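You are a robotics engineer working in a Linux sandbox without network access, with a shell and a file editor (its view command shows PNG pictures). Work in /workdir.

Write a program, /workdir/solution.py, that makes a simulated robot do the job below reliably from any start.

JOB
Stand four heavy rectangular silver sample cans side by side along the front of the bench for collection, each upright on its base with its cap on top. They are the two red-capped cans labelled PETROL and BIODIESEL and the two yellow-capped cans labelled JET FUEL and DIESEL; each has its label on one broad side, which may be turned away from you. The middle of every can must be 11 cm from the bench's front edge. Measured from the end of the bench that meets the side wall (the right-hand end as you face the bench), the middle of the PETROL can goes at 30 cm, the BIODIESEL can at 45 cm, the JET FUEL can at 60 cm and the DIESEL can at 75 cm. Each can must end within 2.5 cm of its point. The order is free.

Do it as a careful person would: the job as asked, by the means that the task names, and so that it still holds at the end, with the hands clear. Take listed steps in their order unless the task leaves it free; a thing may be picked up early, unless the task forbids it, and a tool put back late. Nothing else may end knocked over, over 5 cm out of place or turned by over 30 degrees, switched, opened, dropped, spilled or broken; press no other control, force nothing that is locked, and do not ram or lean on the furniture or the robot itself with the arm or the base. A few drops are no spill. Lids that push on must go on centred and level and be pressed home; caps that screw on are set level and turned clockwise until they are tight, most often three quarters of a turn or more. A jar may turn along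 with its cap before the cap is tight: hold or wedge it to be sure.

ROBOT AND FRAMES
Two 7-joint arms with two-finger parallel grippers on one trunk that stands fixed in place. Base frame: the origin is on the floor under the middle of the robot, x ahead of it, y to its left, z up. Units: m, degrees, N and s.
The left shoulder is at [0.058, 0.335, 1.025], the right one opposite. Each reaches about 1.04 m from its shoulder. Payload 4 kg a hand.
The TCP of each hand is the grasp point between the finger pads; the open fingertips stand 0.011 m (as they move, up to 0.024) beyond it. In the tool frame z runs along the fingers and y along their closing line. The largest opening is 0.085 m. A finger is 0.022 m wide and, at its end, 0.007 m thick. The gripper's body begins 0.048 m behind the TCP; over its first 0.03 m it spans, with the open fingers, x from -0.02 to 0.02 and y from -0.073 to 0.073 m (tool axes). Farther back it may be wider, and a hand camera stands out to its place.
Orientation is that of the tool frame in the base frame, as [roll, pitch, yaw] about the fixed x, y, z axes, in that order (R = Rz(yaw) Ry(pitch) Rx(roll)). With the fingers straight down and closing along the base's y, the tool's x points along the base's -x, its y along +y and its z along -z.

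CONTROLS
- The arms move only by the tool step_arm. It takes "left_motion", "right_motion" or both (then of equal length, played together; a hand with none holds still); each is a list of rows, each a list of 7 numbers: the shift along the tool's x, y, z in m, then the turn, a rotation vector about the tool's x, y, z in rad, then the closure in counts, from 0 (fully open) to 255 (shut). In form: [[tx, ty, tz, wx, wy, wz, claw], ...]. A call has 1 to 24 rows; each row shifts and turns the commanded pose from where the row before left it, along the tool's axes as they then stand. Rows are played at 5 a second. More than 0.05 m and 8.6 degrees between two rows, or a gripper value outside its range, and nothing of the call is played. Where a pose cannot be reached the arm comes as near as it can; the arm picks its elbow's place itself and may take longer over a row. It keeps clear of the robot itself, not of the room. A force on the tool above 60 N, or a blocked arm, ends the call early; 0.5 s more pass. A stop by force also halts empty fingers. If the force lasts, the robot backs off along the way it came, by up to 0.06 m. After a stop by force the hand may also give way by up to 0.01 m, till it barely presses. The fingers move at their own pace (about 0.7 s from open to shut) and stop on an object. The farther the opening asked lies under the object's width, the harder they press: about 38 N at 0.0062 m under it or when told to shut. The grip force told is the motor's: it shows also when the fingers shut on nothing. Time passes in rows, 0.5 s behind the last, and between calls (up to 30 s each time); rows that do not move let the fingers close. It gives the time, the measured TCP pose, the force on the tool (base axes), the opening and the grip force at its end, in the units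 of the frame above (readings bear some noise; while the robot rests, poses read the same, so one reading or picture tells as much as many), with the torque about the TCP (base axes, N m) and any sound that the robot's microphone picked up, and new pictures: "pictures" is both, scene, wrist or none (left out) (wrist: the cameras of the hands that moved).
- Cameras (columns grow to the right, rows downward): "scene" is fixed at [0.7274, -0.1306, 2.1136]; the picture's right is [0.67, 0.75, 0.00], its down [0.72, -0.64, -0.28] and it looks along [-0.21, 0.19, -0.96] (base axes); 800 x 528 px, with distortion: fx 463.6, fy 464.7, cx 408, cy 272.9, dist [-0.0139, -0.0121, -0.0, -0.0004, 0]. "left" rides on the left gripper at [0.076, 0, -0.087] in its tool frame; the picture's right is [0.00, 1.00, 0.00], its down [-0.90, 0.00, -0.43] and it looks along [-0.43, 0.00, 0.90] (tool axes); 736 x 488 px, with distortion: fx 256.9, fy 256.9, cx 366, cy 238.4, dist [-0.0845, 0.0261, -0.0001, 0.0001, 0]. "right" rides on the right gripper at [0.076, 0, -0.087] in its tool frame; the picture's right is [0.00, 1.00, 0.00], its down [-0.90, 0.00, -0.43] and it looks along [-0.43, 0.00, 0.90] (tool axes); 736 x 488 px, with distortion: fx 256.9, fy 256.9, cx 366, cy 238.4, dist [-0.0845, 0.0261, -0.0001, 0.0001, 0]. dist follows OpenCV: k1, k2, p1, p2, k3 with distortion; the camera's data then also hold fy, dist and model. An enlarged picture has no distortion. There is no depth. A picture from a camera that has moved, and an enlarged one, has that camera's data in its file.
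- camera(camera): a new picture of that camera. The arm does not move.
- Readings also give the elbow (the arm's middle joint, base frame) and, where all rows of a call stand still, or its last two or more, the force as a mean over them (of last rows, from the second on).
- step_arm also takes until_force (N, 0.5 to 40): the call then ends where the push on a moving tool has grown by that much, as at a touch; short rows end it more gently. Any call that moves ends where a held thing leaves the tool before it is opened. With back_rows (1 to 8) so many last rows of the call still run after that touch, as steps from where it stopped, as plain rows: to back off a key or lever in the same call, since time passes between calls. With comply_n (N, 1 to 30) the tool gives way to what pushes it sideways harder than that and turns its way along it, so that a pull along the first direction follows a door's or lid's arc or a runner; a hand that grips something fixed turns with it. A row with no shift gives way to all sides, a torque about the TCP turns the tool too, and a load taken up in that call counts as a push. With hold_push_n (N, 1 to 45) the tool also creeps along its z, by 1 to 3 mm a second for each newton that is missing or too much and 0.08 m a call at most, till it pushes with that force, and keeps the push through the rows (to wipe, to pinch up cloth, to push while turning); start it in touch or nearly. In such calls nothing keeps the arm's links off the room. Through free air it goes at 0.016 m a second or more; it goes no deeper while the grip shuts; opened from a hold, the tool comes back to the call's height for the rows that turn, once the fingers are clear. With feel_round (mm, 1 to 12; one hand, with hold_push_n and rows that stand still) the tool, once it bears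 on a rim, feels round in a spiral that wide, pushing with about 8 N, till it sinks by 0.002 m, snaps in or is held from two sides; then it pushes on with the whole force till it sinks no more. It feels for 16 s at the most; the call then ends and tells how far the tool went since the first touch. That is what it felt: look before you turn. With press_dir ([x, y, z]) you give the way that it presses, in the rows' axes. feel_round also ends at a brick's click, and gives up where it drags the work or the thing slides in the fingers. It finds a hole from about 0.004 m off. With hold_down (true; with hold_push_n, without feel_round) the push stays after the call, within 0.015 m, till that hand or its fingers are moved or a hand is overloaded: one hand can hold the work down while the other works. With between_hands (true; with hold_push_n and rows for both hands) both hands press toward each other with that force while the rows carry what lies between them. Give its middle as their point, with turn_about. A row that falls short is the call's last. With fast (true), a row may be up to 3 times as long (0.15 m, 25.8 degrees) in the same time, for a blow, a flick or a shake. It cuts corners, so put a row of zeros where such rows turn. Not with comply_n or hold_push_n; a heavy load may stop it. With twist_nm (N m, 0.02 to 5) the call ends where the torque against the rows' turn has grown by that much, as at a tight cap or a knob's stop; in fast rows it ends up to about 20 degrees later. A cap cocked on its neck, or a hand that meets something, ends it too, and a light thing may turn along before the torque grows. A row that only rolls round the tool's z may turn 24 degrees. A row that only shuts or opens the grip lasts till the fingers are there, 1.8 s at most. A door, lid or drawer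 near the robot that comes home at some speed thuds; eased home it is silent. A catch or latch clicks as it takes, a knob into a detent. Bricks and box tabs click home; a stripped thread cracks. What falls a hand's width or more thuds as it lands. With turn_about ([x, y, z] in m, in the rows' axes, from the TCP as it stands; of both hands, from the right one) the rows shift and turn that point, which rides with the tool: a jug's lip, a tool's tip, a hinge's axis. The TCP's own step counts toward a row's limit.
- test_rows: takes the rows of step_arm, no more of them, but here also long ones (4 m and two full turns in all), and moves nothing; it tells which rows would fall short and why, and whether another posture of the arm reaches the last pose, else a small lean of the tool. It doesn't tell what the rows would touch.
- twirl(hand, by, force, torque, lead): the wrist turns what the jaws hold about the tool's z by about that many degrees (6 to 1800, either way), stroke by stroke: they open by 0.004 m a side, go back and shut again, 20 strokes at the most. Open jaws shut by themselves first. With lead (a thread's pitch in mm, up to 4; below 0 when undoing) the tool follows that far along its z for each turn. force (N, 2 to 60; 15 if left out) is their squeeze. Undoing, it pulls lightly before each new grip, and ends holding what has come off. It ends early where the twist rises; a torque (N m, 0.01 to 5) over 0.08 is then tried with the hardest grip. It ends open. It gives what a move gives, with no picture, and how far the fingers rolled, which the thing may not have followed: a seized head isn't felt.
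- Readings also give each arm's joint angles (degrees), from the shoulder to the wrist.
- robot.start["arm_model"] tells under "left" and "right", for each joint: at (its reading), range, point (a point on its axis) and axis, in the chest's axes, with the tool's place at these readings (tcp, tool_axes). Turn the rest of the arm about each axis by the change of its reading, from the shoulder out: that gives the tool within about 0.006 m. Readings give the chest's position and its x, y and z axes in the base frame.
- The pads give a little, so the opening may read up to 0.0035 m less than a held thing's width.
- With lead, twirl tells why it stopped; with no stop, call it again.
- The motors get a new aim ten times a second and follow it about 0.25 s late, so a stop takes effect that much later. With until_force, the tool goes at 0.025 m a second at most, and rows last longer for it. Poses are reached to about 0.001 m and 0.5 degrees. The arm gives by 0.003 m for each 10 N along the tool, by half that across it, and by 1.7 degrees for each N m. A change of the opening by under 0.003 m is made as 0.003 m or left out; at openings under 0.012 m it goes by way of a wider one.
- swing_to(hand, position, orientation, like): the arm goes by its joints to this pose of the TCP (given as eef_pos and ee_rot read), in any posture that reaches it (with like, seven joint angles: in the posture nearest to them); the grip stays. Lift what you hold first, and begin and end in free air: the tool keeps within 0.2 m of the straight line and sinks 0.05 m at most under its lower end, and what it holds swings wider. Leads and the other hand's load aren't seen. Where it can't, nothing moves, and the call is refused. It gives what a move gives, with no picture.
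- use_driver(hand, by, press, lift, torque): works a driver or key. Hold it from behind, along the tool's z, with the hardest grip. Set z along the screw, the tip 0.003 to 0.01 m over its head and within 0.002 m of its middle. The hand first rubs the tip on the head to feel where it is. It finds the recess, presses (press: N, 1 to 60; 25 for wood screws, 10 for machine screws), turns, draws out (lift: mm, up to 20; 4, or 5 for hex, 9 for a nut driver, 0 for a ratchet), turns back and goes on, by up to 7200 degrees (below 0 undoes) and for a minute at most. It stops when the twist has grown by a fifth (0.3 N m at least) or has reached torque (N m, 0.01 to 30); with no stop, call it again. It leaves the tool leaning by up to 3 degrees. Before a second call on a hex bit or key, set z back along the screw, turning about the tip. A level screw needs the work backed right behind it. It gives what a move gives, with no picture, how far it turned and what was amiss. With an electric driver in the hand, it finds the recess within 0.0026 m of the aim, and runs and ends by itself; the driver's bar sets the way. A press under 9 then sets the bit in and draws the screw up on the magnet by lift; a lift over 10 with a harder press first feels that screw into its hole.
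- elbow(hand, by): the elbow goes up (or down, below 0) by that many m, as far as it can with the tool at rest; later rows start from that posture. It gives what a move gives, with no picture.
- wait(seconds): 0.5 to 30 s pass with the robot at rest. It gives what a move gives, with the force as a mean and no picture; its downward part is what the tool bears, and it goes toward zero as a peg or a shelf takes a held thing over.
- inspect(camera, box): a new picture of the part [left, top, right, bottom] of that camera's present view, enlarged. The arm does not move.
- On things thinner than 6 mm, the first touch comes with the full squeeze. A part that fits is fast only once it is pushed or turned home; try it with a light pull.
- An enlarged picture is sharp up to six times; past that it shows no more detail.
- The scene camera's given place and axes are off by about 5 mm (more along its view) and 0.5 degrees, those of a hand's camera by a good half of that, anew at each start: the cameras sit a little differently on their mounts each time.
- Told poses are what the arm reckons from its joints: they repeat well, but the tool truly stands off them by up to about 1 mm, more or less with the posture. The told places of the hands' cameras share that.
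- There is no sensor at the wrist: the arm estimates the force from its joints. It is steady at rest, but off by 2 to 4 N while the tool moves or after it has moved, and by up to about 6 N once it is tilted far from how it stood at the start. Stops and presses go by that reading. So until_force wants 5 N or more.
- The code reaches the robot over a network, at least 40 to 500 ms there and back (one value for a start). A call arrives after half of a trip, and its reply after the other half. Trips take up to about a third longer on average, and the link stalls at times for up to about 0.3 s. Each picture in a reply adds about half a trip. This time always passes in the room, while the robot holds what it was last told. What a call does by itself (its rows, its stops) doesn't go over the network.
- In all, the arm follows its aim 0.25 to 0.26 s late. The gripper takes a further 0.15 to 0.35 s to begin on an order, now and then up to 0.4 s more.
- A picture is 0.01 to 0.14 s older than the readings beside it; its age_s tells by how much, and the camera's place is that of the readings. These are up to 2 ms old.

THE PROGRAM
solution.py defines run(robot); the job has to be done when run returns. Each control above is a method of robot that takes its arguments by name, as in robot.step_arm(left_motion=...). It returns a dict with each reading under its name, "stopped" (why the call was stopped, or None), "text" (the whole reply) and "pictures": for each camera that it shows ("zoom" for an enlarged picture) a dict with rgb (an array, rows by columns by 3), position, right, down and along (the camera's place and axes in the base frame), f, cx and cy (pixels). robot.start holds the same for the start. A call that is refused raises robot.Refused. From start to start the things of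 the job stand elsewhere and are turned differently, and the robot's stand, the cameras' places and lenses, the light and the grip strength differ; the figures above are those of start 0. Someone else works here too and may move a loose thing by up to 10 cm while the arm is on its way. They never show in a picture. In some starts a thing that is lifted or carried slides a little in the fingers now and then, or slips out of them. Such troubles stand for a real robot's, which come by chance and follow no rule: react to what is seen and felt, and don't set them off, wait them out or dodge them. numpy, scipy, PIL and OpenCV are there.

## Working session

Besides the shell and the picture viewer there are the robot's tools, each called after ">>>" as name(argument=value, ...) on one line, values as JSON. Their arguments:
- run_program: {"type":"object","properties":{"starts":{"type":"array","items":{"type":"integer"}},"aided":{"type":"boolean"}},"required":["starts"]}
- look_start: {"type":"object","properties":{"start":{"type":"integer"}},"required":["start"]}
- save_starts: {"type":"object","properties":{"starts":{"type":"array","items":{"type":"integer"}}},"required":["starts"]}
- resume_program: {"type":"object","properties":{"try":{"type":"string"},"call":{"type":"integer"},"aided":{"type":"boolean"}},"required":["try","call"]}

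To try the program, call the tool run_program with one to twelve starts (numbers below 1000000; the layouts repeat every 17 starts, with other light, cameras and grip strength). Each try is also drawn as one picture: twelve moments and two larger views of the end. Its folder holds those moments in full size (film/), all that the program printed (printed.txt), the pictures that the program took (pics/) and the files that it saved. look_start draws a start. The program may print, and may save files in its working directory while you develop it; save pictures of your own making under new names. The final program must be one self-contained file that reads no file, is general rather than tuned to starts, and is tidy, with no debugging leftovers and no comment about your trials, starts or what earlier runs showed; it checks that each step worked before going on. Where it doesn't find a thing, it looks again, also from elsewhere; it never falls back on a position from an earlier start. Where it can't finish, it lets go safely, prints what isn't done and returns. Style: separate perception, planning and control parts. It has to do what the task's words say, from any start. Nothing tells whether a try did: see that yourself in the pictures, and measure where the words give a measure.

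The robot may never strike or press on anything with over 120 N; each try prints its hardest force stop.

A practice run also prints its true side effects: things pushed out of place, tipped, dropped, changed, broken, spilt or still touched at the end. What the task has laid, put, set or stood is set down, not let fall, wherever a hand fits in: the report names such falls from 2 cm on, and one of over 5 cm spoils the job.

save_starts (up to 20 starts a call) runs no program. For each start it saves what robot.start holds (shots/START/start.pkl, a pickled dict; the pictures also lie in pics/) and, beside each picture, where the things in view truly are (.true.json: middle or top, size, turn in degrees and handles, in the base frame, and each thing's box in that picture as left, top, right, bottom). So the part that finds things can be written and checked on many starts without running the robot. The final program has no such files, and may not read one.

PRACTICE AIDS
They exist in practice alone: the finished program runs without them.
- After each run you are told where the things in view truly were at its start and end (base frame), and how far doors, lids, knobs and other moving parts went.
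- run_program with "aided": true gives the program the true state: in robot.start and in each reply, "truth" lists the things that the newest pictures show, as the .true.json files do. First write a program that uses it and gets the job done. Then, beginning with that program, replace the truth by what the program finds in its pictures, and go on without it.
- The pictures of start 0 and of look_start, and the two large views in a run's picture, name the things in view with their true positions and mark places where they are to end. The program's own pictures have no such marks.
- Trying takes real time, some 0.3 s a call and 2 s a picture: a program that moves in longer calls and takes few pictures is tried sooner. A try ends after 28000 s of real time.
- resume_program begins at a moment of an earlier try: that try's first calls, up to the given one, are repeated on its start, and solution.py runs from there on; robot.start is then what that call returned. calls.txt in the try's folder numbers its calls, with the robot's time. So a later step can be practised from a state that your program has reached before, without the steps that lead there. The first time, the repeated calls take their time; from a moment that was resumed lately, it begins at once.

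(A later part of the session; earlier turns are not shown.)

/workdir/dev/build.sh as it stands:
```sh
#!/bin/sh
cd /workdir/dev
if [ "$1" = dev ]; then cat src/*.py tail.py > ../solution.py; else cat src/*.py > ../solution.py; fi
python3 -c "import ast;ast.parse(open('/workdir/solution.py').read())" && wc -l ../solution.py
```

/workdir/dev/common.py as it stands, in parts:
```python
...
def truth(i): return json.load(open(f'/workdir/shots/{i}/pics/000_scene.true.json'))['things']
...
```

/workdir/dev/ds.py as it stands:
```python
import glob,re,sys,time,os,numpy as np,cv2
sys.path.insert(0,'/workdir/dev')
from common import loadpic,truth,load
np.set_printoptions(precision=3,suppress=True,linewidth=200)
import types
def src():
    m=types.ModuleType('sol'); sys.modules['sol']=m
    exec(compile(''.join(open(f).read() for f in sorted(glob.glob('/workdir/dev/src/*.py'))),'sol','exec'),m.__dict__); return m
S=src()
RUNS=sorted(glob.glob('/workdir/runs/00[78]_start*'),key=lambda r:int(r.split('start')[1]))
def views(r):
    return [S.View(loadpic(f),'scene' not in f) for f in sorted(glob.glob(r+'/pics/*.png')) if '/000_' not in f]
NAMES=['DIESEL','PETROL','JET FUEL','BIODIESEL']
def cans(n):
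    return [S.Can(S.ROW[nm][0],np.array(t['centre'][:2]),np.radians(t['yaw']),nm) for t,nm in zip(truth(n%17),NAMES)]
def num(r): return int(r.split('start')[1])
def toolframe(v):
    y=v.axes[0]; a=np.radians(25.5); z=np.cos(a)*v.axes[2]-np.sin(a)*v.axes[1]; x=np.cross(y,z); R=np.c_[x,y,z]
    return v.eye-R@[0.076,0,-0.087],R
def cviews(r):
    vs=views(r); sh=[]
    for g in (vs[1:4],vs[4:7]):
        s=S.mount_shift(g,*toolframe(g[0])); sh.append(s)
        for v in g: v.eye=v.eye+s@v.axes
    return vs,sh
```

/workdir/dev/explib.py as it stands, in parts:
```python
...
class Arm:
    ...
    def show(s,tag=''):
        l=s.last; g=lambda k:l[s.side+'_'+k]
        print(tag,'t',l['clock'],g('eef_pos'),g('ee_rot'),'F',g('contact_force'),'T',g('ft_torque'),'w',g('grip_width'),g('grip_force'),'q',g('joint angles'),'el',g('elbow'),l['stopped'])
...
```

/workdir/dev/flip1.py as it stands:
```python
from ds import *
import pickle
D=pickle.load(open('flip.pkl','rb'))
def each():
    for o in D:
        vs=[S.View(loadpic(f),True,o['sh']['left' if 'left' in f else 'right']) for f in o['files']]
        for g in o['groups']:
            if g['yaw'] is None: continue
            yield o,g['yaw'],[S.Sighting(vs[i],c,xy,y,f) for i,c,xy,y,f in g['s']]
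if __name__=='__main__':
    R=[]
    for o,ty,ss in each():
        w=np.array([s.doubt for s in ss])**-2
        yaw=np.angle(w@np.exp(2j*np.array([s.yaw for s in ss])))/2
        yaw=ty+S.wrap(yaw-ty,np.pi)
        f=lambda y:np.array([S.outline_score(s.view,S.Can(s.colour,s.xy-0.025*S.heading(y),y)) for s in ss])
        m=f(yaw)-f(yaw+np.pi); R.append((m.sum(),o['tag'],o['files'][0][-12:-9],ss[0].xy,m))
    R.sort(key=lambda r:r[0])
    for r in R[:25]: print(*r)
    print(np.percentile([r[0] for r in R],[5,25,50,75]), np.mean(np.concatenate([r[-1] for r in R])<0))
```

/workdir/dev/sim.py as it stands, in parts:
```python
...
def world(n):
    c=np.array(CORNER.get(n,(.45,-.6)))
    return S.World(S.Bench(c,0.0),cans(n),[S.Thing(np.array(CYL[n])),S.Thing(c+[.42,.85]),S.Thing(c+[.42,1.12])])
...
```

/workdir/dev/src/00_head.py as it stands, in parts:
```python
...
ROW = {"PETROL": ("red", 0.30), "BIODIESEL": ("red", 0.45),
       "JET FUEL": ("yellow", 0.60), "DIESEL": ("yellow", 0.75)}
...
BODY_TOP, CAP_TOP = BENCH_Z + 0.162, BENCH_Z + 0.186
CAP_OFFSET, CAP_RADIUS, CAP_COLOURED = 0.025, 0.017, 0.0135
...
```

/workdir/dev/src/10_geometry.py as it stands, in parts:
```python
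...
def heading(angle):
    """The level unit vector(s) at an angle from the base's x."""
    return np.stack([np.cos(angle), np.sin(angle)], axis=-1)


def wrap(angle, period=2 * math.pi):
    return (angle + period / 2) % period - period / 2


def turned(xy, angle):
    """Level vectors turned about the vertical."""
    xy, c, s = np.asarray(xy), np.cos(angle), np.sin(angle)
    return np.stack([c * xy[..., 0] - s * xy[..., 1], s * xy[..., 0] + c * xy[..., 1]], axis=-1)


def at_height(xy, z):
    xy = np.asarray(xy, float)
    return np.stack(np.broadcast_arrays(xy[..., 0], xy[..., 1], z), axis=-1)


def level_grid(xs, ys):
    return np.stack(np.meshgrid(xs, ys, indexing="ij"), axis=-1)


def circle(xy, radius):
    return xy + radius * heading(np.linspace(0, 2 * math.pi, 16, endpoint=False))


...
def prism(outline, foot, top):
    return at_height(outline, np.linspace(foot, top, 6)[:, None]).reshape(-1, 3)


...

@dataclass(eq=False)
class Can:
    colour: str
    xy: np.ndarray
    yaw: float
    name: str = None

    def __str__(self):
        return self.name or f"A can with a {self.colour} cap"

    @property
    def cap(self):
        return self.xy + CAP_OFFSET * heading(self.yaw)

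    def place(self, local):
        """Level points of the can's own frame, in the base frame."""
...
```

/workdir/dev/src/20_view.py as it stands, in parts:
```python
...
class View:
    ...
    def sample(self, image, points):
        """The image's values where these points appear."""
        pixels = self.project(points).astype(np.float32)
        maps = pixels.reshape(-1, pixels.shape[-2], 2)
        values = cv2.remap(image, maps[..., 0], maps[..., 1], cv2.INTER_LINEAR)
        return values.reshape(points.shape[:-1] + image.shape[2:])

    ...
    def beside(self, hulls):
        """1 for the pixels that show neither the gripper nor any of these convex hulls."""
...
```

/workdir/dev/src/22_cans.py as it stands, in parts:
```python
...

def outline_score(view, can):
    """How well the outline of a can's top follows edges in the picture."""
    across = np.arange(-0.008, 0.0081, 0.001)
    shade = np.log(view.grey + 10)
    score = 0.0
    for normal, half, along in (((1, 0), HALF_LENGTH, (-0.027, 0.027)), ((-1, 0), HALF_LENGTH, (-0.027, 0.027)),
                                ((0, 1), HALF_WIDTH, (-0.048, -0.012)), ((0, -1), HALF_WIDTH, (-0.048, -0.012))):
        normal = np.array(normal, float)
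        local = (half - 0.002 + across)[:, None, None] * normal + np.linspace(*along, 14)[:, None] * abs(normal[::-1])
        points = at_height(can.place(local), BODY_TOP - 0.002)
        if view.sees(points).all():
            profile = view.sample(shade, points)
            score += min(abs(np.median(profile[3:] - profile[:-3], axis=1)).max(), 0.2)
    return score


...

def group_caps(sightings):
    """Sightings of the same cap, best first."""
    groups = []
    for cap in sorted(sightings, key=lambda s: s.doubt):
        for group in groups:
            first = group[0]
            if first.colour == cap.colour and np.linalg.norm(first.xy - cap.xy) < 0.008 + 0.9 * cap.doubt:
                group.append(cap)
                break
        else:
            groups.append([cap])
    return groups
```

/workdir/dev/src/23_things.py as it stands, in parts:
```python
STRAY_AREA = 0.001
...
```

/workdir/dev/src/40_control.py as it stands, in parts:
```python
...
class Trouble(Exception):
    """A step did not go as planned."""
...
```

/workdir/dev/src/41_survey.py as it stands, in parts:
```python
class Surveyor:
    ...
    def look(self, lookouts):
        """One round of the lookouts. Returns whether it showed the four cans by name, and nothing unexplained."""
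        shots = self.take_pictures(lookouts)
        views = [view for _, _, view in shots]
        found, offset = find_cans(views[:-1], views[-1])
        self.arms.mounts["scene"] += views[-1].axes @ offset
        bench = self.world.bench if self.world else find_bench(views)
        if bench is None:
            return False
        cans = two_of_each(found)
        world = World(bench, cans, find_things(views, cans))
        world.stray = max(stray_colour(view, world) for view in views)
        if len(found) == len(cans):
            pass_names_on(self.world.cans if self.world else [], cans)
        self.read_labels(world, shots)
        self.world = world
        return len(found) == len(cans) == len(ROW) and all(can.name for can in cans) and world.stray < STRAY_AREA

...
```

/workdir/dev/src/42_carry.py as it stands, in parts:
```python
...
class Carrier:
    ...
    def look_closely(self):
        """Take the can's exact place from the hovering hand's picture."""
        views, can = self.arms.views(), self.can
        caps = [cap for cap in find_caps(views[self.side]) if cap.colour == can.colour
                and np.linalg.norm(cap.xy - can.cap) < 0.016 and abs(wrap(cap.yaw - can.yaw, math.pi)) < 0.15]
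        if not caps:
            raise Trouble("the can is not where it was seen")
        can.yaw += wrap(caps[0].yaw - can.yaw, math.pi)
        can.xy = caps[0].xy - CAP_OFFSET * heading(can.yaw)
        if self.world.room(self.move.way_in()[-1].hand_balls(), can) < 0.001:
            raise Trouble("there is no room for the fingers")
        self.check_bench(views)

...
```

```bash
cd /workdir/dev; python3 - <<'EOF'
import re
p='src/22_cans.py'; s=open(p).read()
a=s.index('def outline_score'); b=s.index('def group_caps')
s=s[:a]+'''def end_evidence(cap, yaw):
    """How much more of an edge crosses the can's top ahead of its cap than behind it.

    The cap sits near the end that the can's yaw points to; behind it the top runs on smoothly.
    """
    view = cap.view
    clear = view.beside([prism(circle(cap.xy, CAP_RADIUS + 0.005), BODY_TOP, CAP_TOP)])
    ahead = turned(level_grid(np.arange(0.02, 0.06, 0.001), np.linspace(-0.027, 0.027, 19)), yaw)
    edges = []
    for points in at_height(cap.xy + np.array([ahead, -ahead]), BODY_TOP - 0.002):
        shade, seen = np.log(view.sample(view.grey, points) + 10), view.sample(clear, points) > 0.99
        steps, seen = np.minimum(abs(shade[4:] - shade[:-4]), 0.2), seen[4:] & seen[:-4]
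        if (seen.sum(1) >= 3).mean() <= 0.5:
            return 0.0
        edges.append(((steps * seen).sum(1) / np.maximum(seen.sum(1), 4)).max())
    return float(edges[0] - edges[1])


def can_from(sightings):
    """The can under a cap that one or more pictures show."""
    weights = np.array([s.doubt for s in sightings]) ** -2
    cap = np.average([s.xy for s in sightings], axis=0, weights=weights)
    yaw = np.angle(weights @ np.exp(2j * np.array([s.yaw for s in sightings]))) / 2
    evidence = sum(end_evidence(s, yaw) for s in sightings)
    yaw = wrap(yaw if evidence >= 0 else yaw + math.pi)
    return Can(sightings[0].colour, cap - CAP_OFFSET * heading(yaw), yaw, well_seen=abs(evidence) > CLEAR_EDGE)


'''+s[b:]
s=s.replace('''

@dataclass(eq=False)
class Sighting:''','''

CLEAR_EDGE = 0.06


@dataclass(eq=False)
class Sighting:''',1)
open(p,'w').write(s)
p='src/10_geometry.py'; s=open(p).read()
s=s.replace("    name: str = None\n","    name: str = None\n    well_seen: bool = True\n",1)
open(p,'w').write(s)
p='src/41_survey.py'; s=open(p).read()
s=s.replace("""        return len(found) == len(cans) == len(ROW) and all(can.name for can in cans) and world.stray < STRAY_AREA""","""        return (len(found) == len(cans) == len(ROW) and world.stray < STRAY_AREA
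                and all(can.name and can.well_seen for can in cans))""")
open(p,'w').write(s)
p='src/42_carry.py'; s=open(p).read()
s=s.replace("""        if not caps:
            raise Trouble("the can is not where it was seen")""","""        if not caps or end_evidence(caps[0], can.yaw) < -CLEAR_EDGE:
            raise Trouble("the can does not stand as it was seen")""")
open(p,'w').write(s)
EOF
cat > flip5.py <<'EOF'
from flip1 import *
bad=0;n=0;ns=0
for o,ty,ss in each():
    c=S.can_from(ss); n+=1; bad+=abs(S.wrap(c.yaw-ty))>0.2; ns+=not c.well_seen
print(n,bad,ns)
EOF
python3 flip5.py; head -12 src/22_cans.py; for r in 45 48 42 33 18; do echo == $r; grep -E "^(LOOK|MOVE|!!|cpu)" ../runs/011_start$r/log.txt | cut -c1-170; done
```

```text
176 0 0


CLEAR_EDGE = 0.06


@dataclass(eq=False)
class Sighting:
    """A cap in one picture. Its seal gives the can's yaw but for half a turn."""
    view: View
    colour: str
    xy: np.ndarray
    yaw: float
== 45
LOOK True bench [ 0.4974 -0.6001] -0.25 stray 0.0
MOVE PETROL right body az4>4 t30 len0.17 tight0.046 gain1.07 end [ 0.6087 -0.3006 -3.0657]
LOOK True bench [ 0.4974 -0.6001] -0.25 stray 0.0
MOVE JET FUEL right body az59>89 t50 len0.17 tight0.019 gain1.02 end [ 0.61   -0.0006 -1.5816]
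LOOK True bench [ 0.4974 -0.6001] -0.25 stray 0.0
MOVE BIODIESEL left cap(0) az-3>-3 t65 len0.38 tight0.034 gain1.20 end [ 0.6093 -0.1506 -1.6242]
LOOK True bench [ 0.4974 -0.6001] -0.25 stray 0.0
MOVE DIESEL left cap(0) az20>-0 t45 len0.18 tight0.023 gain0.86 end [ 0.6106  0.1494 -1.5766]
LOOK True bench [ 0.4974 -0.6001] -0.25 stray 0.0
cpu 45.841284939
== 48
LOOK True bench [ 0.5    -0.6021] 0.00 stray 0.0
MOVE DIESEL left body az-70>-80 t50 len0.12 tight0.061 gain0.97 end [ 0.61    0.1479 -1.4035]
LOOK True bench [ 0.5    -0.6021] 0.00 stray 0.0
MOVE JET FUEL left cap(0) az-30>-0 t45 len0.14 tight0.029 gain0.83 end [ 0.61   -0.0021 -1.5749]
LOOK True bench [ 0.5    -0.6021] 0.00 stray 0.0
MOVE PETROL right body az5>5 t30 len0.22 tight0.051 gain1.10 end [ 0.61   -0.3021 -3.0541]
LOOK True bench [ 0.5    -0.6021] 0.00 stray 0.0
MOVE BIODIESEL left cap(0) az-2>-2 t65 len0.34 tight0.035 gain1.16 end [ 0.61   -0.1521 -1.6073]
LOOK True bench [ 0.5    -0.6021] 0.00 stray 0.0
cpu 48.5591968
== 42
LOOK True bench [ 0.4504 -0.4999] 0.00 stray 0.0
MOVE JET FUEL right body az60>90 t40 len0.08 tight0.038 gain1.44 end [ 0.5604  0.1001 -1.5724]
LOOK True bench [ 0.4504 -0.4999] 0.00 stray 0.0
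MOVE PETROL right body az5>5 t30 len0.04 tight0.038 gain0.98 end [ 0.5604 -0.1999 -3.0605]
LOOK True bench [ 0.4504 -0.4999] 0.00 stray 0.0
MOVE DIESEL left cap(0) az20>-0 t35 len0.06 tight0.031 gain0.82 end [ 0.5578  0.2569 -1.5723]
LOOK True bench [ 0.4504 -0.4999] 0.00 stray 0.0
MOVE BIODIESEL left cap(0) az-2>-2 t45 len0.25 tight0.028 gain0.89 end [ 0.5604 -0.0499 -1.6038]
LOOK True bench [ 0.4504 -0.4999] 0.00 stray 0.0
cpu 51.347970646
== 33
LOOK True bench [ 0.4541 -0.6005] 0.25 stray 0.0
MOVE PETROL right body az5>5 t30 len0.22 tight0.040 gain1.11 end [ 0.5628 -0.3    -3.049 ]
LOOK True bench [ 0.4541 -0.6005] 0.25 stray 0.0
MOVE JET FUEL right body az60>90 t50 len0.19 tight0.049 gain1.07 end [ 0.5615 -0.     -1.577 ]
!! carry Slip('the can no longer hangs free in the fingers')
!! pick_up Slip('the can did not come up')
LOOK True bench [ 0.4541 -0.6005] 0.25 stray 0.0
MOVE BIODIESEL left cap(0) az-3>-3 t65 len0.41 tight0.034 gain1.32 end [ 0.5622 -0.15   -1.6163]
!! carry Slip('the can no longer hangs free in the fingers')
!! carry Slip('the can no longer hangs free in the fingers')
!! pick_up Slip('the can did not come up')
LOOK True bench [ 0.4541 -0.6005] 0.25 stray 0.0
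MOVE DIESEL left cap(0) az20>0 t55 len0.23 tight0.026 gain0.97 end [ 0.5609  0.15   -1.5661]
LOOK True bench [ 0.4541 -0.6005] 0.25 stray 0.0
cpu 52.978141312
== 18
LOOK True bench [ 0.499  -0.5484] 0.00 stray 0.0
MOVE PETROL right body az5>5 t30 len0.13 tight0.017 gain1.52 end [ 0.609  -0.2484 -3.0537]
LOOK True bench [ 0.499  -0.5484] 0.00 stray 0.0
MOVE JET FUEL right body az60>90 t50 len0.07 tight0.030 gain1.37 end [ 0.609   0.0516 -1.5734]
LOOK True bench [ 0.499  -0.5484] 0.00 stray 0.0
MOVE DIESEL left cap(0) az20>0 t35 len0.12 tight0.028 gain0.83 end [ 0.609   0.2016 -1.5701]
LOOK True bench [ 0.499  -0.5484] 0.00 stray 0.0
MOVE BIODIESEL left cap(0) az-2>-2 t55 len0.24 tight0.038 gain0.91 end [ 0.609  -0.0984 -1.6011]
LOOK True bench [ 0.499  -0.5484] 0.00 stray 0.0
cpu 50.012543827
```

```bash
cd /workdir/dev; ./build.sh dev
```

```text
1400 ../solution.py
```

>>> run_program(starts=[53,54,56,57,58,60,61,63,64,66,51,55], aided=true)

```text
start 53: the program ran to its end; ended at 331 s after 96 calls; force stops 0; side effects: none; picture: runs/012_start53/film.png
truly, at the start (base frame, m): sample can middle [0.694, 0.163, 1.092], turned -70.0 degrees; sample can middle [0.711, -0.288, 1.092], turned -175.0 degrees; sample can middle [0.687, -0.063, 1.092], turned -120.0 degrees; sample can middle [0.826, -0.077, 1.092], turned -92.0 degrees
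truly, at the end (base frame, m): sample can middle [0.562, 0.151, 1.092], turned -80.0 degrees; sample can middle [0.562, -0.298, 1.092], turned -176.0 degrees; sample can middle [0.563, 0.002, 1.092], turned -90.0 degrees; sample can middle [0.562, -0.148, 1.092], turned -92.0 degrees
All four cans stand on their points.

start 54: the program ran to its end; ended at 337 s after 114 calls; force stops 0; side effects: none; picture: runs/012_start54/film.png
truly, at the start (base frame, m): sample can middle [0.704, 0.368, 1.092], turned -70.0 degrees; sample can middle [0.727, -0.195, 1.092], turned -175.0 degrees; sample can middle [0.721, 0.048, 1.092], turned -120.0 degrees; sample can middle [0.856, 0.062, 1.092], turned -92.0 degrees
truly, at the end (base frame, m): sample can middle [0.561, 0.147, 1.092], turned -89.0 degrees; sample can middle [0.563, -0.302, 1.092], turned -175.0 degrees; sample can middle [0.563, 0.0, 1.092], turned -90.0 degrees; sample can middle [0.561, -0.155, 1.092], turned -91.0 degrees
JET FUEL: the can no longer hangs free in the fingers
DIESEL: the can no longer hangs free in the fingers
All four cans stand on their points.

start 56: the program ran to its end; ended at 314 s after 96 calls; force stops 0; side effects: none; picture: runs/012_start56/film.png
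truly, at the start (base frame, m): sample can middle [0.7, 0.237, 1.092], turned -70.0 degrees; sample can middle [0.704, -0.139, 1.092], turned -175.0 degrees; sample can middle [0.651, -0.012, 1.092], turned -120.0 degrees; sample can middle [0.814, 0.021, 1.092], turned -92.0 degrees
truly, at the end (base frame, m): sample can middle [0.561, 0.258, 1.092], turned -90.0 degrees; sample can middle [0.562, -0.199, 1.092], turned -175.0 degrees; sample can middle [0.564, 0.102, 1.092], turned -90.0 degrees; sample can middle [0.563, -0.048, 1.092], turned -92.0 degrees
All four cans stand on their points.

start 57: the program ran to its end; ended at 309 s after 112 calls; force stops 0; side effects: none; picture: runs/012_start57/film.png
truly, at the start (base frame, m): sample can middle [0.706, 0.144, 1.092], turned -70.0 degrees; sample can middle [0.744, -0.3, 1.092], turned -175.0 degrees; sample can middle [0.714, -0.096, 1.092], turned -120.0 degrees; sample can middle [0.826, -0.088, 1.092], turned -92.0 degrees
truly, at the end (base frame, m): sample can middle [0.559, 0.152, 1.092], turned -81.0 degrees; sample can middle [0.559, -0.297, 1.092], turned -175.0 degrees; sample can middle [0.56, 0.003, 1.092], turned -90.0 degrees; sample can middle [0.562, -0.148, 1.092], turned -91.0 degrees
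DIESEL: the can no longer hangs free in the fingers
All four cans stand on their points.

start 58: the program ran to its end; ended at 297 s after 95 calls; force stops 0; side effects: none; picture: runs/012_start58/film.png
truly, at the start (base frame, m): sample can middle [0.593, 0.274, 1.092], turned -70.0 degrees; sample can middle [0.613, -0.206, 1.092], turned -175.0 degrees; sample can middle [0.57, -0.049, 1.092], turned -120.0 degrees; sample can middle [0.718, -0.095, 1.092], turned -92.0 degrees; measuring cylinder middle [0.759, -0.271, 1.12], turned -82.0 degrees
truly, at the end (base frame, m): sample can middle [0.562, 0.151, 1.092], turned -90.0 degrees; sample can middle [0.562, -0.3, 1.092], turned -175.0 degrees; sample can middle [0.562, 0.001, 1.092], turned -90.0 degrees; sample can middle [0.561, -0.15, 1.092], turned -92.0 degrees
All four cans stand on their points.

start 60: the program ran to its end; ended at 325 s after 99 calls; force stops 0; side effects: none; picture: runs/012_start60/film.png
truly, at the start (base frame, m): sample can middle [0.697, 0.464, 1.092], turned -70.0 degrees; sample can middle [0.688, -0.043, 1.092], turned -175.0 degrees; sample can middle [0.732, 0.106, 1.092], turned -120.0 degrees; sample can middle [0.861, 0.087, 1.092], turned -92.0 degrees
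truly, at the end (base frame, m): sample can middle [0.567, 0.155, 1.092], turned -90.0 degrees; sample can middle [0.563, -0.301, 1.092], turned -175.0 degrees; sample can middle [0.563, 0.003, 1.092], turned -90.0 degrees; sample can middle [0.564, -0.15, 1.092], turned -92.0 degrees
All four cans stand on their points.

start 61: the program ran to its end; ended at 309 s after 102 calls; force stops 0; side effects: none; picture: runs/012_start61/film.png
truly, at the start (base frame, m): sample can middle [0.507, 0.254, 1.092], turned -70.0 degrees; sample can middle [0.499, -0.255, 1.092], turned -175.0 degrees; sample can middle [0.527, -0.032, 1.092], turned -120.0 degrees; sample can middle [0.681, -0.046, 1.092], turned -92.0 degrees; measuring cylinder middle [0.723, -0.271, 1.12], turned -82.0 degrees
truly, at the end (base frame, m): sample can middle [0.56, 0.142, 1.092], turned -80.0 degrees; sample can middle [0.56, -0.304, 1.092], turned -175.0 degrees; sample can middle [0.559, -0.003, 1.092], turned 180.0 degrees; sample can middle [0.561, -0.154, 1.092], turned -92.0 degrees; measuring cylinder middle [0.723, -0.271, 1.12], turned -82.0 degrees
All four cans stand on their points.

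start 63: the program ran to its end; ended at 358 s after 119 calls; force stops 0; side effects: none; picture: runs/012_start63/film.png
truly, at the start (base frame, m): sample can middle [0.529, 0.198, 1.092], turned -70.0 degrees; sample can middle [0.494, -0.3, 1.092], turned -175.0 degrees; sample can middle [0.511, -0.026, 1.092], turned -120.0 degrees; sample can middle [0.685, -0.048, 1.092], turned -92.0 degrees; measuring cylinder middle [0.704, -0.271, 1.12], turned -82.0 degrees
truly, at the end (base frame, m): sample can middle [0.563, 0.149, 1.092], turned -1.0 degrees; sample can middle [0.554, -0.299, 1.092], turned -175.0 degrees; sample can middle [0.559, 0.0, 1.092], turned -180.0 degrees; sample can middle [0.56, -0.151, 1.092], turned -91.0 degrees; measuring cylinder middle [0.704, -0.271, 1.12], turned -82.0 degrees
All four cans stand on their points.

start 64: the program ran to its end; ended at 291 s after 96 calls; force stops 0; side effects: none; picture: runs/012_start64/film.png
truly, at the start (base frame, m): sample can middle [0.668, 0.245, 1.092], turned -70.0 degrees; sample can middle [0.687, -0.18, 1.092], turned -175.0 degrees; sample can middle [0.69, 0.096, 1.092], turned -120.0 degrees; sample can middle [0.846, 0.101, 1.092], turned -92.0 degrees
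truly, at the end (base frame, m): sample can middle [0.563, 0.25, 1.092], turned -89.0 degrees; sample can middle [0.561, -0.201, 1.092], turned -175.0 degrees; sample can middle [0.562, 0.098, 1.092], turned -90.0 degrees; sample can middle [0.564, -0.05, 1.092], turned -92.0 degrees
All four cans stand on their points.

start 66: the program ran to its end; ended at 361 s after 118 calls; force stops 0; side effects: none; picture: runs/012_start66/film.png
truly, at the start (base frame, m): sample can middle [0.691, 0.376, 1.092], turned -70.0 degrees; sample can middle [0.691, -0.099, 1.092], turned -175.0 degrees; sample can middle [0.72, 0.091, 1.092], turned -120.0 degrees; sample can middle [0.889, 0.043, 1.092], turned -92.0 degrees
truly, at the end (base frame, m): sample can middle [0.561, 0.102, 1.092], turned -91.0 degrees; sample can middle [0.561, -0.349, 1.092], turned -174.0 degrees; sample can middle [0.561, -0.048, 1.092], turned -90.0 degrees; sample can middle [0.562, -0.199, 1.092], turned -108.0 degrees
BIODIESEL: the can no longer hangs free in the fingers
BIODIESEL: the can does not stand as it was seen
All four cans stand on their points.

start 51: the program ran to its end; ended at 312 s after 106 calls; force stops 0; side effects: none; picture: runs/012_start51/film.png
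truly, at the start (base frame, m): sample can middle [0.706, 0.334, 1.092], turned -70.0 degrees; sample can middle [0.724, -0.231, 1.092], turned -175.0 degrees; sample can middle [0.686, -0.017, 1.092], turned -120.0 degrees; sample can middle [0.819, -0.056, 1.092], turned -92.0 degrees
truly, at the end (base frame, m): sample can middle [0.56, 0.252, 1.092], turned -90.0 degrees; sample can middle [0.559, -0.2, 1.092], turned -175.0 degrees; sample can middle [0.559, 0.101, 1.092], turned -90.0 degrees; sample can middle [0.56, -0.049, 1.092], turned -91.0 degrees
DIESEL: the can no longer hangs free in the fingers
All four cans stand on their points.

start 55: the program ran to its end; ended at 292 s after 103 calls; force stops 0; side effects: none; picture: runs/012_start55/film.png
truly, at the start (base frame, m): sample can middle [0.557, 0.322, 1.092], turned -70.0 degrees; sample can middle [0.554, -0.218, 1.092], turned -175.0 degrees; sample can middle [0.577, -0.033, 1.092], turned -120.0 degrees; sample can middle [0.711, -0.052, 1.092], turned -92.0 degrees; measuring cylinder middle [0.703, -0.271, 1.12], turned -82.0 degrees
truly, at the end (base frame, m): sample can middle [0.559, 0.146, 1.092], turned -90.0 degrees; sample can middle [0.561, -0.304, 1.092], turned -175.0 degrees; sample can middle [0.561, -0.002, 1.092], turned -91.0 degrees; sample can middle [0.559, -0.152, 1.092], turned -92.0 degrees; measuring cylinder middle [0.703, -0.271, 1.12], turned -82.0 degrees
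JET FUEL: the can did not come up
All four cans stand on their points.
```

```bash
cd /workdir; for r in 63 66 55 60; do echo == $r; grep -E "^(LOOK|MOVE|!!|cpu)" runs/012_start$r/log.txt | cut -c1-170; done; grep -c "LOOK False" runs/012*/log.txt; cat runs/012_start66/printed.txt
```

```text
== 63
LOOK False bench [ 0.4526 -0.6014] 0.00 stray 0.0
LOOK True bench [ 0.4526 -0.6014] 0.00 stray 0.0
MOVE PETROL right body az5>5 t20 len0.06 tight0.036 gain1.47 end [ 0.5549 -0.2999 -3.0575]
LOOK False bench [ 0.4526 -0.6014] 0.00 stray 0.0
LOOK True bench [ 0.4526 -0.6014] 0.00 stray 0.0
MOVE JET FUEL right body az60>-0 t20 len0.06 tight0.034 gain1.34 end [ 0.5626 -0.0014 -3.1433]
LOOK True bench [ 0.4526 -0.6014] 0.00 stray 0.0
MOVE DIESEL left body az-70>-0 t20 len0.06 tight0.043 gain1.12 end [ 0.5626  0.1486 -0.0066]
LOOK True bench [ 0.4526 -0.6014] 0.00 stray 0.0
MOVE BIODIESEL right cap(0) az-2>-2 t45 len0.18 tight0.033 gain0.86 end [ 0.5626 -0.1514 -1.6036]
LOOK True bench [ 0.4526 -0.6014] 0.00 stray 0.0
cpu 60.11755794
== 66
LOOK True bench [ 0.4502 -0.649 ] 0.00 stray 0.0
MOVE PETROL right body az5>5 t30 len0.28 tight0.084 gain1.24 end [ 0.5602 -0.349  -3.0466]
LOOK True bench [ 0.4502 -0.649 ] 0.00 stray 0.0
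MOVE JET FUEL right body az60>90 t50 len0.21 tight0.080 gain1.06 end [ 0.5602 -0.049  -1.5696]
LOOK True bench [ 0.4502 -0.649 ] 0.00 stray 0.0
MOVE BIODIESEL right cap(0) az-2>-12 t65 len0.43 tight0.030 gain1.25 end [ 0.5602 -0.199  -1.7764]
!! carry Slip('the can no longer hangs free in the fingers')
!! look_closely Trouble('the can does not stand as it was seen')
LOOK True bench [ 0.4502 -0.649 ] 0.00 stray 0.0
MOVE BIODIESEL right cap(15) az-3>-3 t55 len0.36 tight0.034 gain1.10 end [ 0.5602 -0.199  -1.8894]
LOOK True bench [ 0.4502 -0.649 ] 0.00 stray 0.0
MOVE DIESEL left cap(0) az20>-0 t35 len0.30 tight0.030 gain0.97 end [ 0.5602  0.101  -1.5789]
LOOK True bench [ 0.4502 -0.649 ] 0.00 stray 0.0
cpu 55.912295304000004
== 55
LOOK True bench [ 0.4496 -0.6038] 0.00 stray 0.0
MOVE PETROL right body az5>5 t20 len0.09 tight0.039 gain1.62 end [ 0.5596 -0.3038 -3.0547]
LOOK True bench [ 0.4496 -0.6038] 0.00 stray 0.0
MOVE JET FUEL right body az60>90 t40 len0.04 tight0.042 gain1.32 end [ 0.5596 -0.0038 -1.568 ]
!! pick_up Slip('the can did not come up')
LOOK True bench [ 0.4496 -0.6038] 0.00 stray 0.0
MOVE DIESEL left cap(0) az20>0 t35 len0.18 tight0.029 gain0.87 end [ 0.5596  0.1462 -1.5707]
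LOOK True bench [ 0.4496 -0.6038] 0.00 stray 0.0
MOVE BIODIESEL right cap(0) az-1>-1 t45 len0.19 tight0.029 gain0.87 end [ 0.5596 -0.1538 -1.5948]
LOOK True bench [ 0.4496 -0.6038] 0.00 stray 0.0
cpu 51.81172626
== 60
LOOK True bench [ 0.455  -0.6014] 0.25 stray 0.0
MOVE PETROL right body az5>5 t30 len0.29 tight0.045 gain1.34 end [ 0.5636 -0.301  -3.0515]
LOOK True bench [ 0.455  -0.6014] 0.25 stray 0.0
MOVE JET FUEL right body az60>90 t50 len0.21 tight0.037 gain1.06 end [ 0.5623 -0.001  -1.5712]
LOOK True bench [ 0.455  -0.6014] 0.25 stray 0.0
MOVE BIODIESEL left cap(0) az-1>-1 t65 len0.41 tight0.035 gain1.27 end [ 0.563 -0.151 -1.593]
LOOK True bench [ 0.455  -0.6014] 0.25 stray 0.0
MOVE DIESEL left cap(0) az20>0 t35 len0.34 tight0.028 gain0.98 end [ 0.5664  0.156  -1.5626]
LOOK True bench [ 0.455  -0.6014] 0.25 stray 0.0
cpu 43.691398502999995
runs/012_start51/log.txt:0
runs/012_start53/log.txt:0
runs/012_start54/log.txt:0
runs/012_start55/log.txt:0
runs/012_start56/log.txt:0
runs/012_start57/log.txt:0
runs/012_start58/log.txt:0
runs/012_start60/log.txt:0
runs/012_start61/log.txt:0
runs/012_start63/log.txt:2
runs/012_start64/log.txt:0
runs/012_start66/log.txt:0
BIODIESEL: the can no longer hangs free in the fingers
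BIODIESEL: the can does not stand as it was seen
All four cans stand on their points.
```

View /workdir/runs/012_start66/film.png

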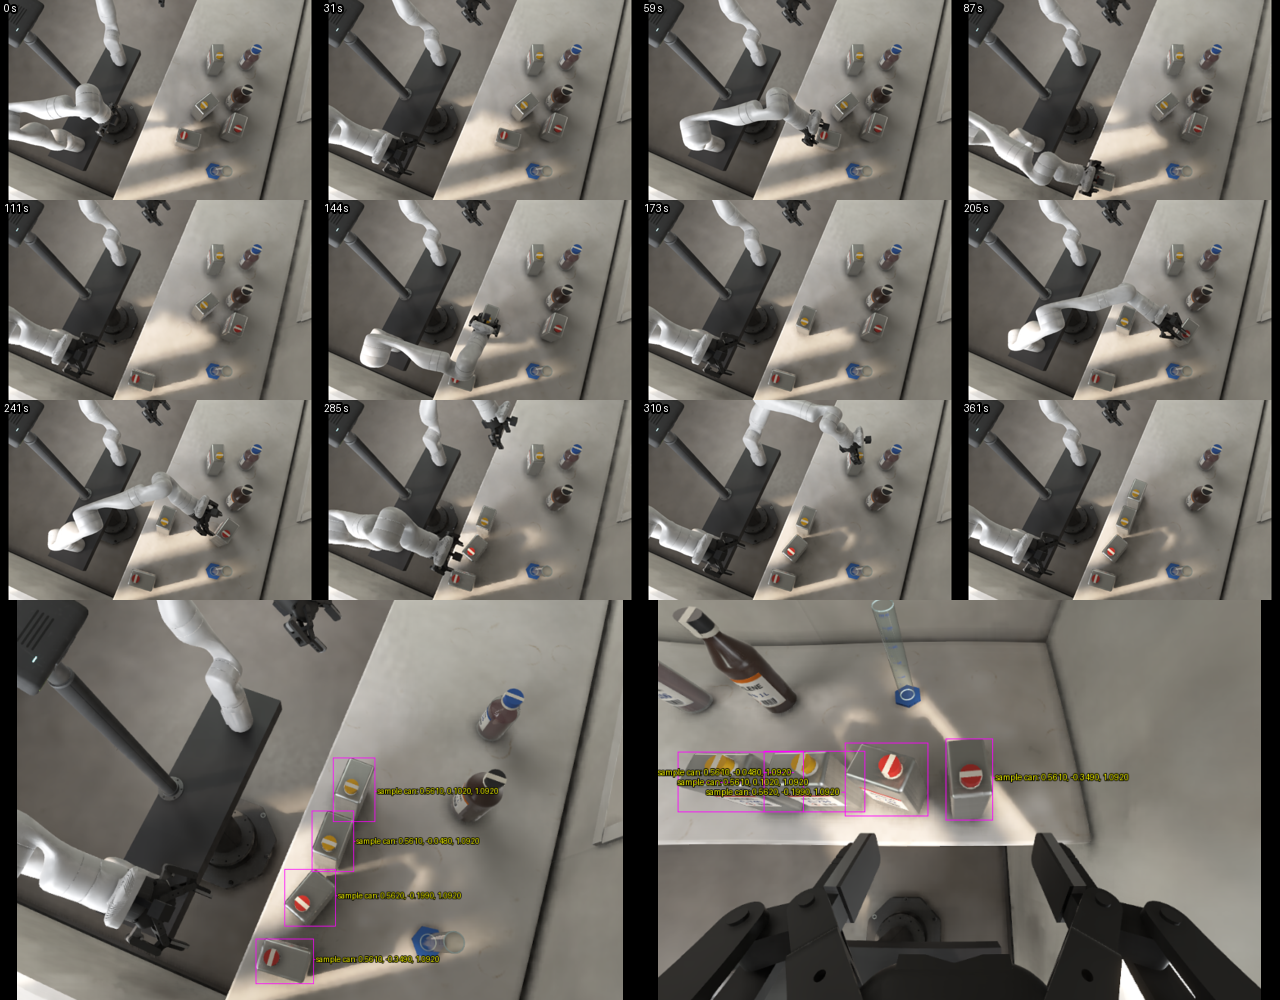

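```bash
cd /workdir; grep -n -B22 -A14 "!! carry" runs/012_start66/log.txt | cut -c1-230; echo; head -40 runs/012_start63/log.txt | cut -c1-200
```

```text
87-    PETROL red [ 0.5604 -0.3494] -174 miss 0.000
88-    BIODIESEL red [0.8881 0.0436] -92 miss 0.408
89-    DIESEL yellow [0.6908 0.3758] -70 miss 0.304
90-    JET FUEL yellow [ 0.5606 -0.049 ] -89 miss 0.000
91-    things [array([ 0.8726, -0.1839]), array([0.8688, 0.2083]), array([0.8688, 0.4667])]
92-  57 180.1 swing_to l rows0 [0.3995, 0.3303, 1.3701] [-179.8, -44.9, -0.3] F[0.0, 1.3, 1.6] w0.0853/0.1 q[0, -20, 0, 77, 0, 78, 1] []  
93-  58 181.8 swing_to r rows0 [0.4007, -0.3309, 1.3701] [-179.7, -45.0, -0.1] F[-3.1, -2.2, -1.2] w0.0853/0.0 q[0, -20, 1, 78, 0, 77, 0] []  
94-MOVE BIODIESEL right cap(0) az-2>-12 t65 len0.43 tight0.030 gain1.25 end [ 0.5602 -0.199  -1.7764]
95-  59 188.5 step_arm r rows16 [0.8159, 0.0202, 1.2567] [179.5, -65.0, -1.4] F[-3.7, -1.9, -2.6] w0.0853/0.0 q[30, 44, -23, 36, 66, 57, -56] ['scene', 'right']  
96-      truth [([0.691, 0.376, 1.092], -70, 0), ([0.561, -0.349, 1.092], -174, 0), ([0.561, -0.048, 1.092], -90, 0), ([0.889, 0.043, 1.092], -92, 0)]
97-  ok look_closely [0.887  0.0433] -91.5
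98-  60 194.6 step_arm r rows6 [0.8782, 0.0192, 1.183] [179.5, -65.0, -1.3] F[-3.8, -1.5, -1.2] w0.0853/0.0 q[28, 54, -23, 31, 69, 52, -57] ['scene', 'right']  
99-      truth [([0.691, 0.376, 1.092], -70, 0), ([0.561, -0.349, 1.092], -174, 0), ([0.561, -0.048, 1.092], -90, 0), ([0.889, 0.043, 1.092], -92, 0)]
100-  ok reach_down [0.887  0.0433] -91.5
101-  61 196.2 wait r rows0 [0.8783, 0.019, 1.1828] [179.4, -65.0, -1.3] F[-3.5, -1.4, -1.5] w0.0853/0.1 q[28, 54, -23, 31, 69, 52, -57] []  
102-  62 198.3 step_arm r rows1 [0.8777, 0.0186, 1.1843] [179.5, -64.9, -1.0] F[-5.3, -2.7, 0.3] w0.034/23.1 q[28, 54, -23, 31, 69, 51, -57] []  
103-  63 199.7 step_arm r rows4 [0.8798, 0.0202, 1.1857] [178.4, -64.0, 0.1] F[-3.8, -2.5, -8.7] w0.034/22.6 q[28, 55, -24, 27, 67, 53, -53] []  
104-  64 200.8 wait r rows0 [0.88, 0.0197, 1.1855] [178.7, -64.0, -0.1] F[-4.3, -2.0, -8.3] w0.034/22.5 q[28, 55, -24, 27, 67, 53, -53] []  
105-  ok pick_up [0.887  0.0433] -91.5
106-  65 205.0 step_arm r rows16 [0.811, -0.0424, 1.2102] [-177.8, -66.1, -13.4] F[-2.9, -2.3, -1.4] w0.0237/0.0 q[29, 41, -16, 52, 72, 56, -76] ['scene'] stopped in row 8 (right hand): the held thing left the tool; the commanded 
107-      truth [([0.691, 0.376, 1.092], -70, 0), ([0.561, -0.349, 1.092], -174, 0), ([0.561, -0.048, 1.092], -90, 0), ([0.851, -0.001, 1.092], -107, 0)]
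108-  66 206.2 wait r rows0 [0.8108, -0.0424, 1.2107] [-177.8, -65.9, -13.3] F[-3.1, -1.6, -1.2] w0.0/17.3 q[29, 41, -16, 52, 72, 56, -75] []  
109:!! carry Slip('the can no longer hangs free in the fingers')
110-  67 207.8 step_arm r rows1 [0.8108, -0.0424, 1.2107] [-177.8, -65.9, -13.3] F[-3.0, -1.7, -1.2] w0.0853/0.0 q[29, 41, -16, 52, 72, 56, -75] []  
111-  68 210.1 step_arm r rows5 [0.7728, -0.0354, 1.2563] [-177.9, -65.9, -13.3] F[-3.9, -2.5, -1.9] w0.0853/0.0 q[31, 37, -17, 51, 70, 60, -72] ['scene', 'right']  
112-      truth [([0.691, 0.376, 1.092], -70, 0), ([0.561, -0.349, 1.092], -174, 0), ([0.561, -0.048, 1.092], -90, 0), ([0.851, -0.001, 1.092], -107, 0)]
113-!! look_closely Trouble('the can does not stand as it was seen')
114-  69 213.7 step_arm r rows14 [0.3988, -0.3296, 1.3686] [-180.0, -45.4, 0.1] F[-2.8, -1.5, -0.4] w0.0853/0.1 q[12, -21, 5, 78, 6, 77, -5] []  
115-  70 215.0 swing_to r rows0 [0.4006, -0.3301, 1.37] [179.8, -45.2, 0.0] F[-2.4, -1.9, -0.3] w0.0853/0.1 q[0, -20, 0, 78, 0, 77, 0] []  
116-  71 216.4 step_arm  ['right', 'left']  
117-  72 219.5 step_arm  ['right', 'left']  
118-  73 222.9 step_arm  ['right', 'left']  
119-  74 224.9 step_arm  ['scene']  
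120-LOOK True bench [ 0.4502 -0.649 ] 0.00 stray 0.0
121-    PETROL red [ 0.5604 -0.3492] -174 miss 0.000
122-    BIODIESEL red [ 0.85   -0.0005] -108 miss 0.351
123-    DIESEL yellow [0.6909 0.3759] -70 miss 0.304

  1 1.4 step_arm l rows3 [0.3375, 0.5416, 1.2742] [179.9, 0.0, -179.9] F[0.0, 0.9, -1.0] w0.0853/0.1 q[-13, 10, 34, 54, -6, 118, -136] []  
  2 9.2 swing_to l rows0 [0.4004, 0.3301, 1.3696] [179.9, -44.9, 0.0] F[0.2, 1.2, 0.8] w0.0853/0.1 q[0, -20, 0, 78, 0, 78, 0] []  
  3 10.5 step_arm r rows3 [0.3348, -0.1721, 1.28] [179.9, 0.1, 179.8] F[1.1, 0.2, -0.8] w0.0853/0.1 q[29, 5, -1, 57, 0, 118, 150] []  
  4 19.0 swing_to r rows0 [0.3997, -0.3306, 1.3699] [-179.8, -44.9, -0.1] F[1.4, 0.1, -0.4] w0.0853/0.1 q[-1, -20, 0, 78, -1, 78, 1] []  
  5 21.3 step_arm  ['right', 'left']  
  6 24.9 step_arm  ['right', 'left']  
  7 28.7 step_arm  ['right', 'left']  
  8 31.5 step_arm  ['scene']  
  9 39.5 step_arm  []  
  10 None inspect  ['zoom']  
  11 43.7 step_arm  []  
  12 None inspect  ['zoom']  
  13 47.6 step_arm  []  
LOOK False bench [ 0.4526 -0.6014] 0.00 stray 0.0
    BIODIESEL red [ 0.6859 -0.0486] -92 miss 0.161
    PETROL red [ 0.4952 -0.3001] -176 miss 0.067
    DIESEL yellow [0.5296 0.1992] -70 miss 0.060
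    JET FUEL yellow [ 0.5126 -0.0266] -120 miss 0.056
    things [array([0.8605, 0.2552]), array([ 0.7007, -0.2668]), array([0.8669, 0.5165])]
  14 49.7 swing_to l rows0 [0.4, 0.3301, 1.3695] [-179.8, -45.1, -0.2] F[-0.8, 1.3, 1.3] w0.0853/0.1 q[0, -20, 0, 78, 0, 77, 0] []  
  15 51.6 swing_to r rows0 [0.4006, -0.3295, 1.3692] [-179.7, -45.2, 0.0] F[1.6, -0.2, -0.6] w0.0853/0.1 q[0, -20, 1, 78, 0, 77, 0] []  
  16 53.9 step_arm  ['right', 'left']  
  17 57.3 step_arm  ['right', 'left']  
  18 61.0 step_arm  ['right', 'left']  
  19 64.8 step_arm  ['right', 'left']  
  20 68.4 step_arm  ['right', 'left']  
  21 71.6 step_arm  ['right', 'left']  
  22 73.6 step_arm  ['scene']  
LOOK True bench [ 0.4526 -0.6014] 0.00 stray 0.0
    BIODIESEL red [ 0.6859 -0.0486] -92 miss 0.160
    PETROL red [ 0.4949 -0.2999] -175 miss 0.068
    DIESEL yellow [0.5303 0.1986] -70 miss 0.059
    JET FUEL yellow [ 0.5123 -0.0264] -120 miss 0.056
    things [array([0.856 , 0.2538]), array([ 0.7008, -0.2708]), array([0.8706, 0.5212])]
  23 82.2 swing_to l rows0 [0.4006, 0.3302, 1.3699] [179.8, -44.8, 0.2] F[-0.9, 1.0, 1.3] w0.0853/0.1 q[0, -20, 0, 77, 0, 78, 0] []  
  24 83.6 swing_to r rows0 [0.4, -0.3303, 1.3697] [-179.7, -45.0, -0.1] F[1.9, -0.7, 0.8] w0.0853/0.0 q[0, -20, 0, 78, 0, 77, 0] []  
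MOVE PETROL right body az5>5 t20 len0.06 tight0.036 gain1.47 end [ 0.5549 -0.2999 -3.0575]
  25 92.1 step_arm r rows6 [0.4559, -0.3031, 1.225] [179.7, -19.8, 5.0] F[-0.2, -0.2, 0.9] w0.0853/0.0 q[2, -2, -1, 79, 0, 83, 1] ['scene', 'right']  
      truth [([0.529, 0.198, 1.092], -70, 0), ([0.494, -0.3, 1.092], -175, 0), ([0.511, -0.026, 1.092], -120, 0), ([0.685, -0.048, 1.092], -92, 0)]
  ok look_closely [ 0.4949 -0.3008] -175.3
```

```bash
cd /workdir/dev; cat > moved.py <<'EOF'
from ds import *
import ast
for r in sorted(glob.glob('/workdir/runs/'+sys.argv[1]+'*_start*')):
    L=open(r+'/log.txt').read().split('\n'); n=num(r)
    th=[np.array(eval(l.strip()[7:],{'array':np.array})) for l in L if l.strip().startswith('things')]
    T=[t for t in truth(n%17)][:4]
    first=next((ast.literal_eval(l.strip()[6:]) for l in L if l.strip().startswith('truth')),None)
    d0=first and max(min(np.linalg.norm(np.array(t['centre'][:2])-c[0][:2]) for t in T) for c in first)
    dt=[round(float(max(np.linalg.norm(b[:,None]-a,axis=-1).min(1))),3) for a,b in zip(th,th[1:])]
    print(r[14:],'cans moved before first grip',d0 and round(d0,3),'things',[len(t) for t in th],dt)
EOF
python3 moved.py 01
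```

```text
010_start0 cans moved before first grip 0.0 things [3, 3, 3, 3, 3, 3, 3, 3, 3, 3] [0.004, 0.005, 0.003, 0.004, 0.004, 0.003, 0.004, 0.003, 0.004]
011_start18 cans moved before first grip 0.0 things [3, 3, 3, 3, 3] [0.006, 0.007, 0.005, 0.001]
011_start33 cans moved before first grip 0.0 things [3, 3, 3, 3, 3] [0.008, 0.004, 0.005, 0.013]
011_start38 cans moved before first grip 0.0 things [3, 3, 3, 3, 3, 3, 3] [0.003, 0.002, 0.003, 0.003, 0.002, 0.002]
011_start42 cans moved before first grip 0.0 things [3, 3, 3, 3, 3] [0.001, 0.001, 0.001, 0.001]
011_start45 cans moved before first grip 0.0 things [3, 3, 3, 3, 3] [0.005, 0.005, 0.001, 0.006]
011_start48 cans moved before first grip 0.0 things [3, 3, 3, 3, 3] [0.002, 0.007, 0.006, 0.004]
012_start51 cans moved before first grip 0.0 things [3, 3, 3, 3, 3] [0.002, 0.005, 0.002, 0.003]
012_start53 cans moved before first grip 0.0 things [3, 3, 3, 3, 3] [0.01, 0.002, 0.004, 0.001]
012_start54 cans moved before first grip 0.0 things [3, 3, 3, 3, 3] [0.004, 0.006, 0.008, 0.006]
012_start55 cans moved before first grip 0.0 things [3, 3, 3, 3, 3] [0.001, 0.001, 0.002, 0.004]
012_start56 cans moved before first grip 0.0 things [3, 3, 3, 3, 3] [0.008, 0.004, 0.006, 0.006]
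012_start57 cans moved before first grip 0.0 things [3, 3, 3, 3, 3] [0.009, 0.016, 0.007, 0.004]
012_start58 cans moved before first grip 0.0 things [3, 3, 3, 3, 3] [0.002, 0.006, 0.009, 0.003]
012_start60 cans moved before first grip 0.0 things [3, 3, 3, 3, 3] [0.004, 0.002, 0.004, 0.005]
012_start61 cans moved before first grip 0.0 things [3, 3, 3, 3, 3] [0.004, 0.005, 0.005, 0.004]
012_start63 cans moved before first grip 0.0 things [3, 3, 3, 3, 3, 3, 3] [0.006, 0.006, 0.006, 0.005, 0.002, 0.003]
012_start64 cans moved before first grip 0.0 things [3, 3, 3, 3, 3] [0.007, 0.006, 0.009, 0.005]
012_start66 cans moved before first grip 0.0 things [3, 3, 3, 3, 3, 3] [0.005, 0.002, 0.007, 0.006, 0.002]
```

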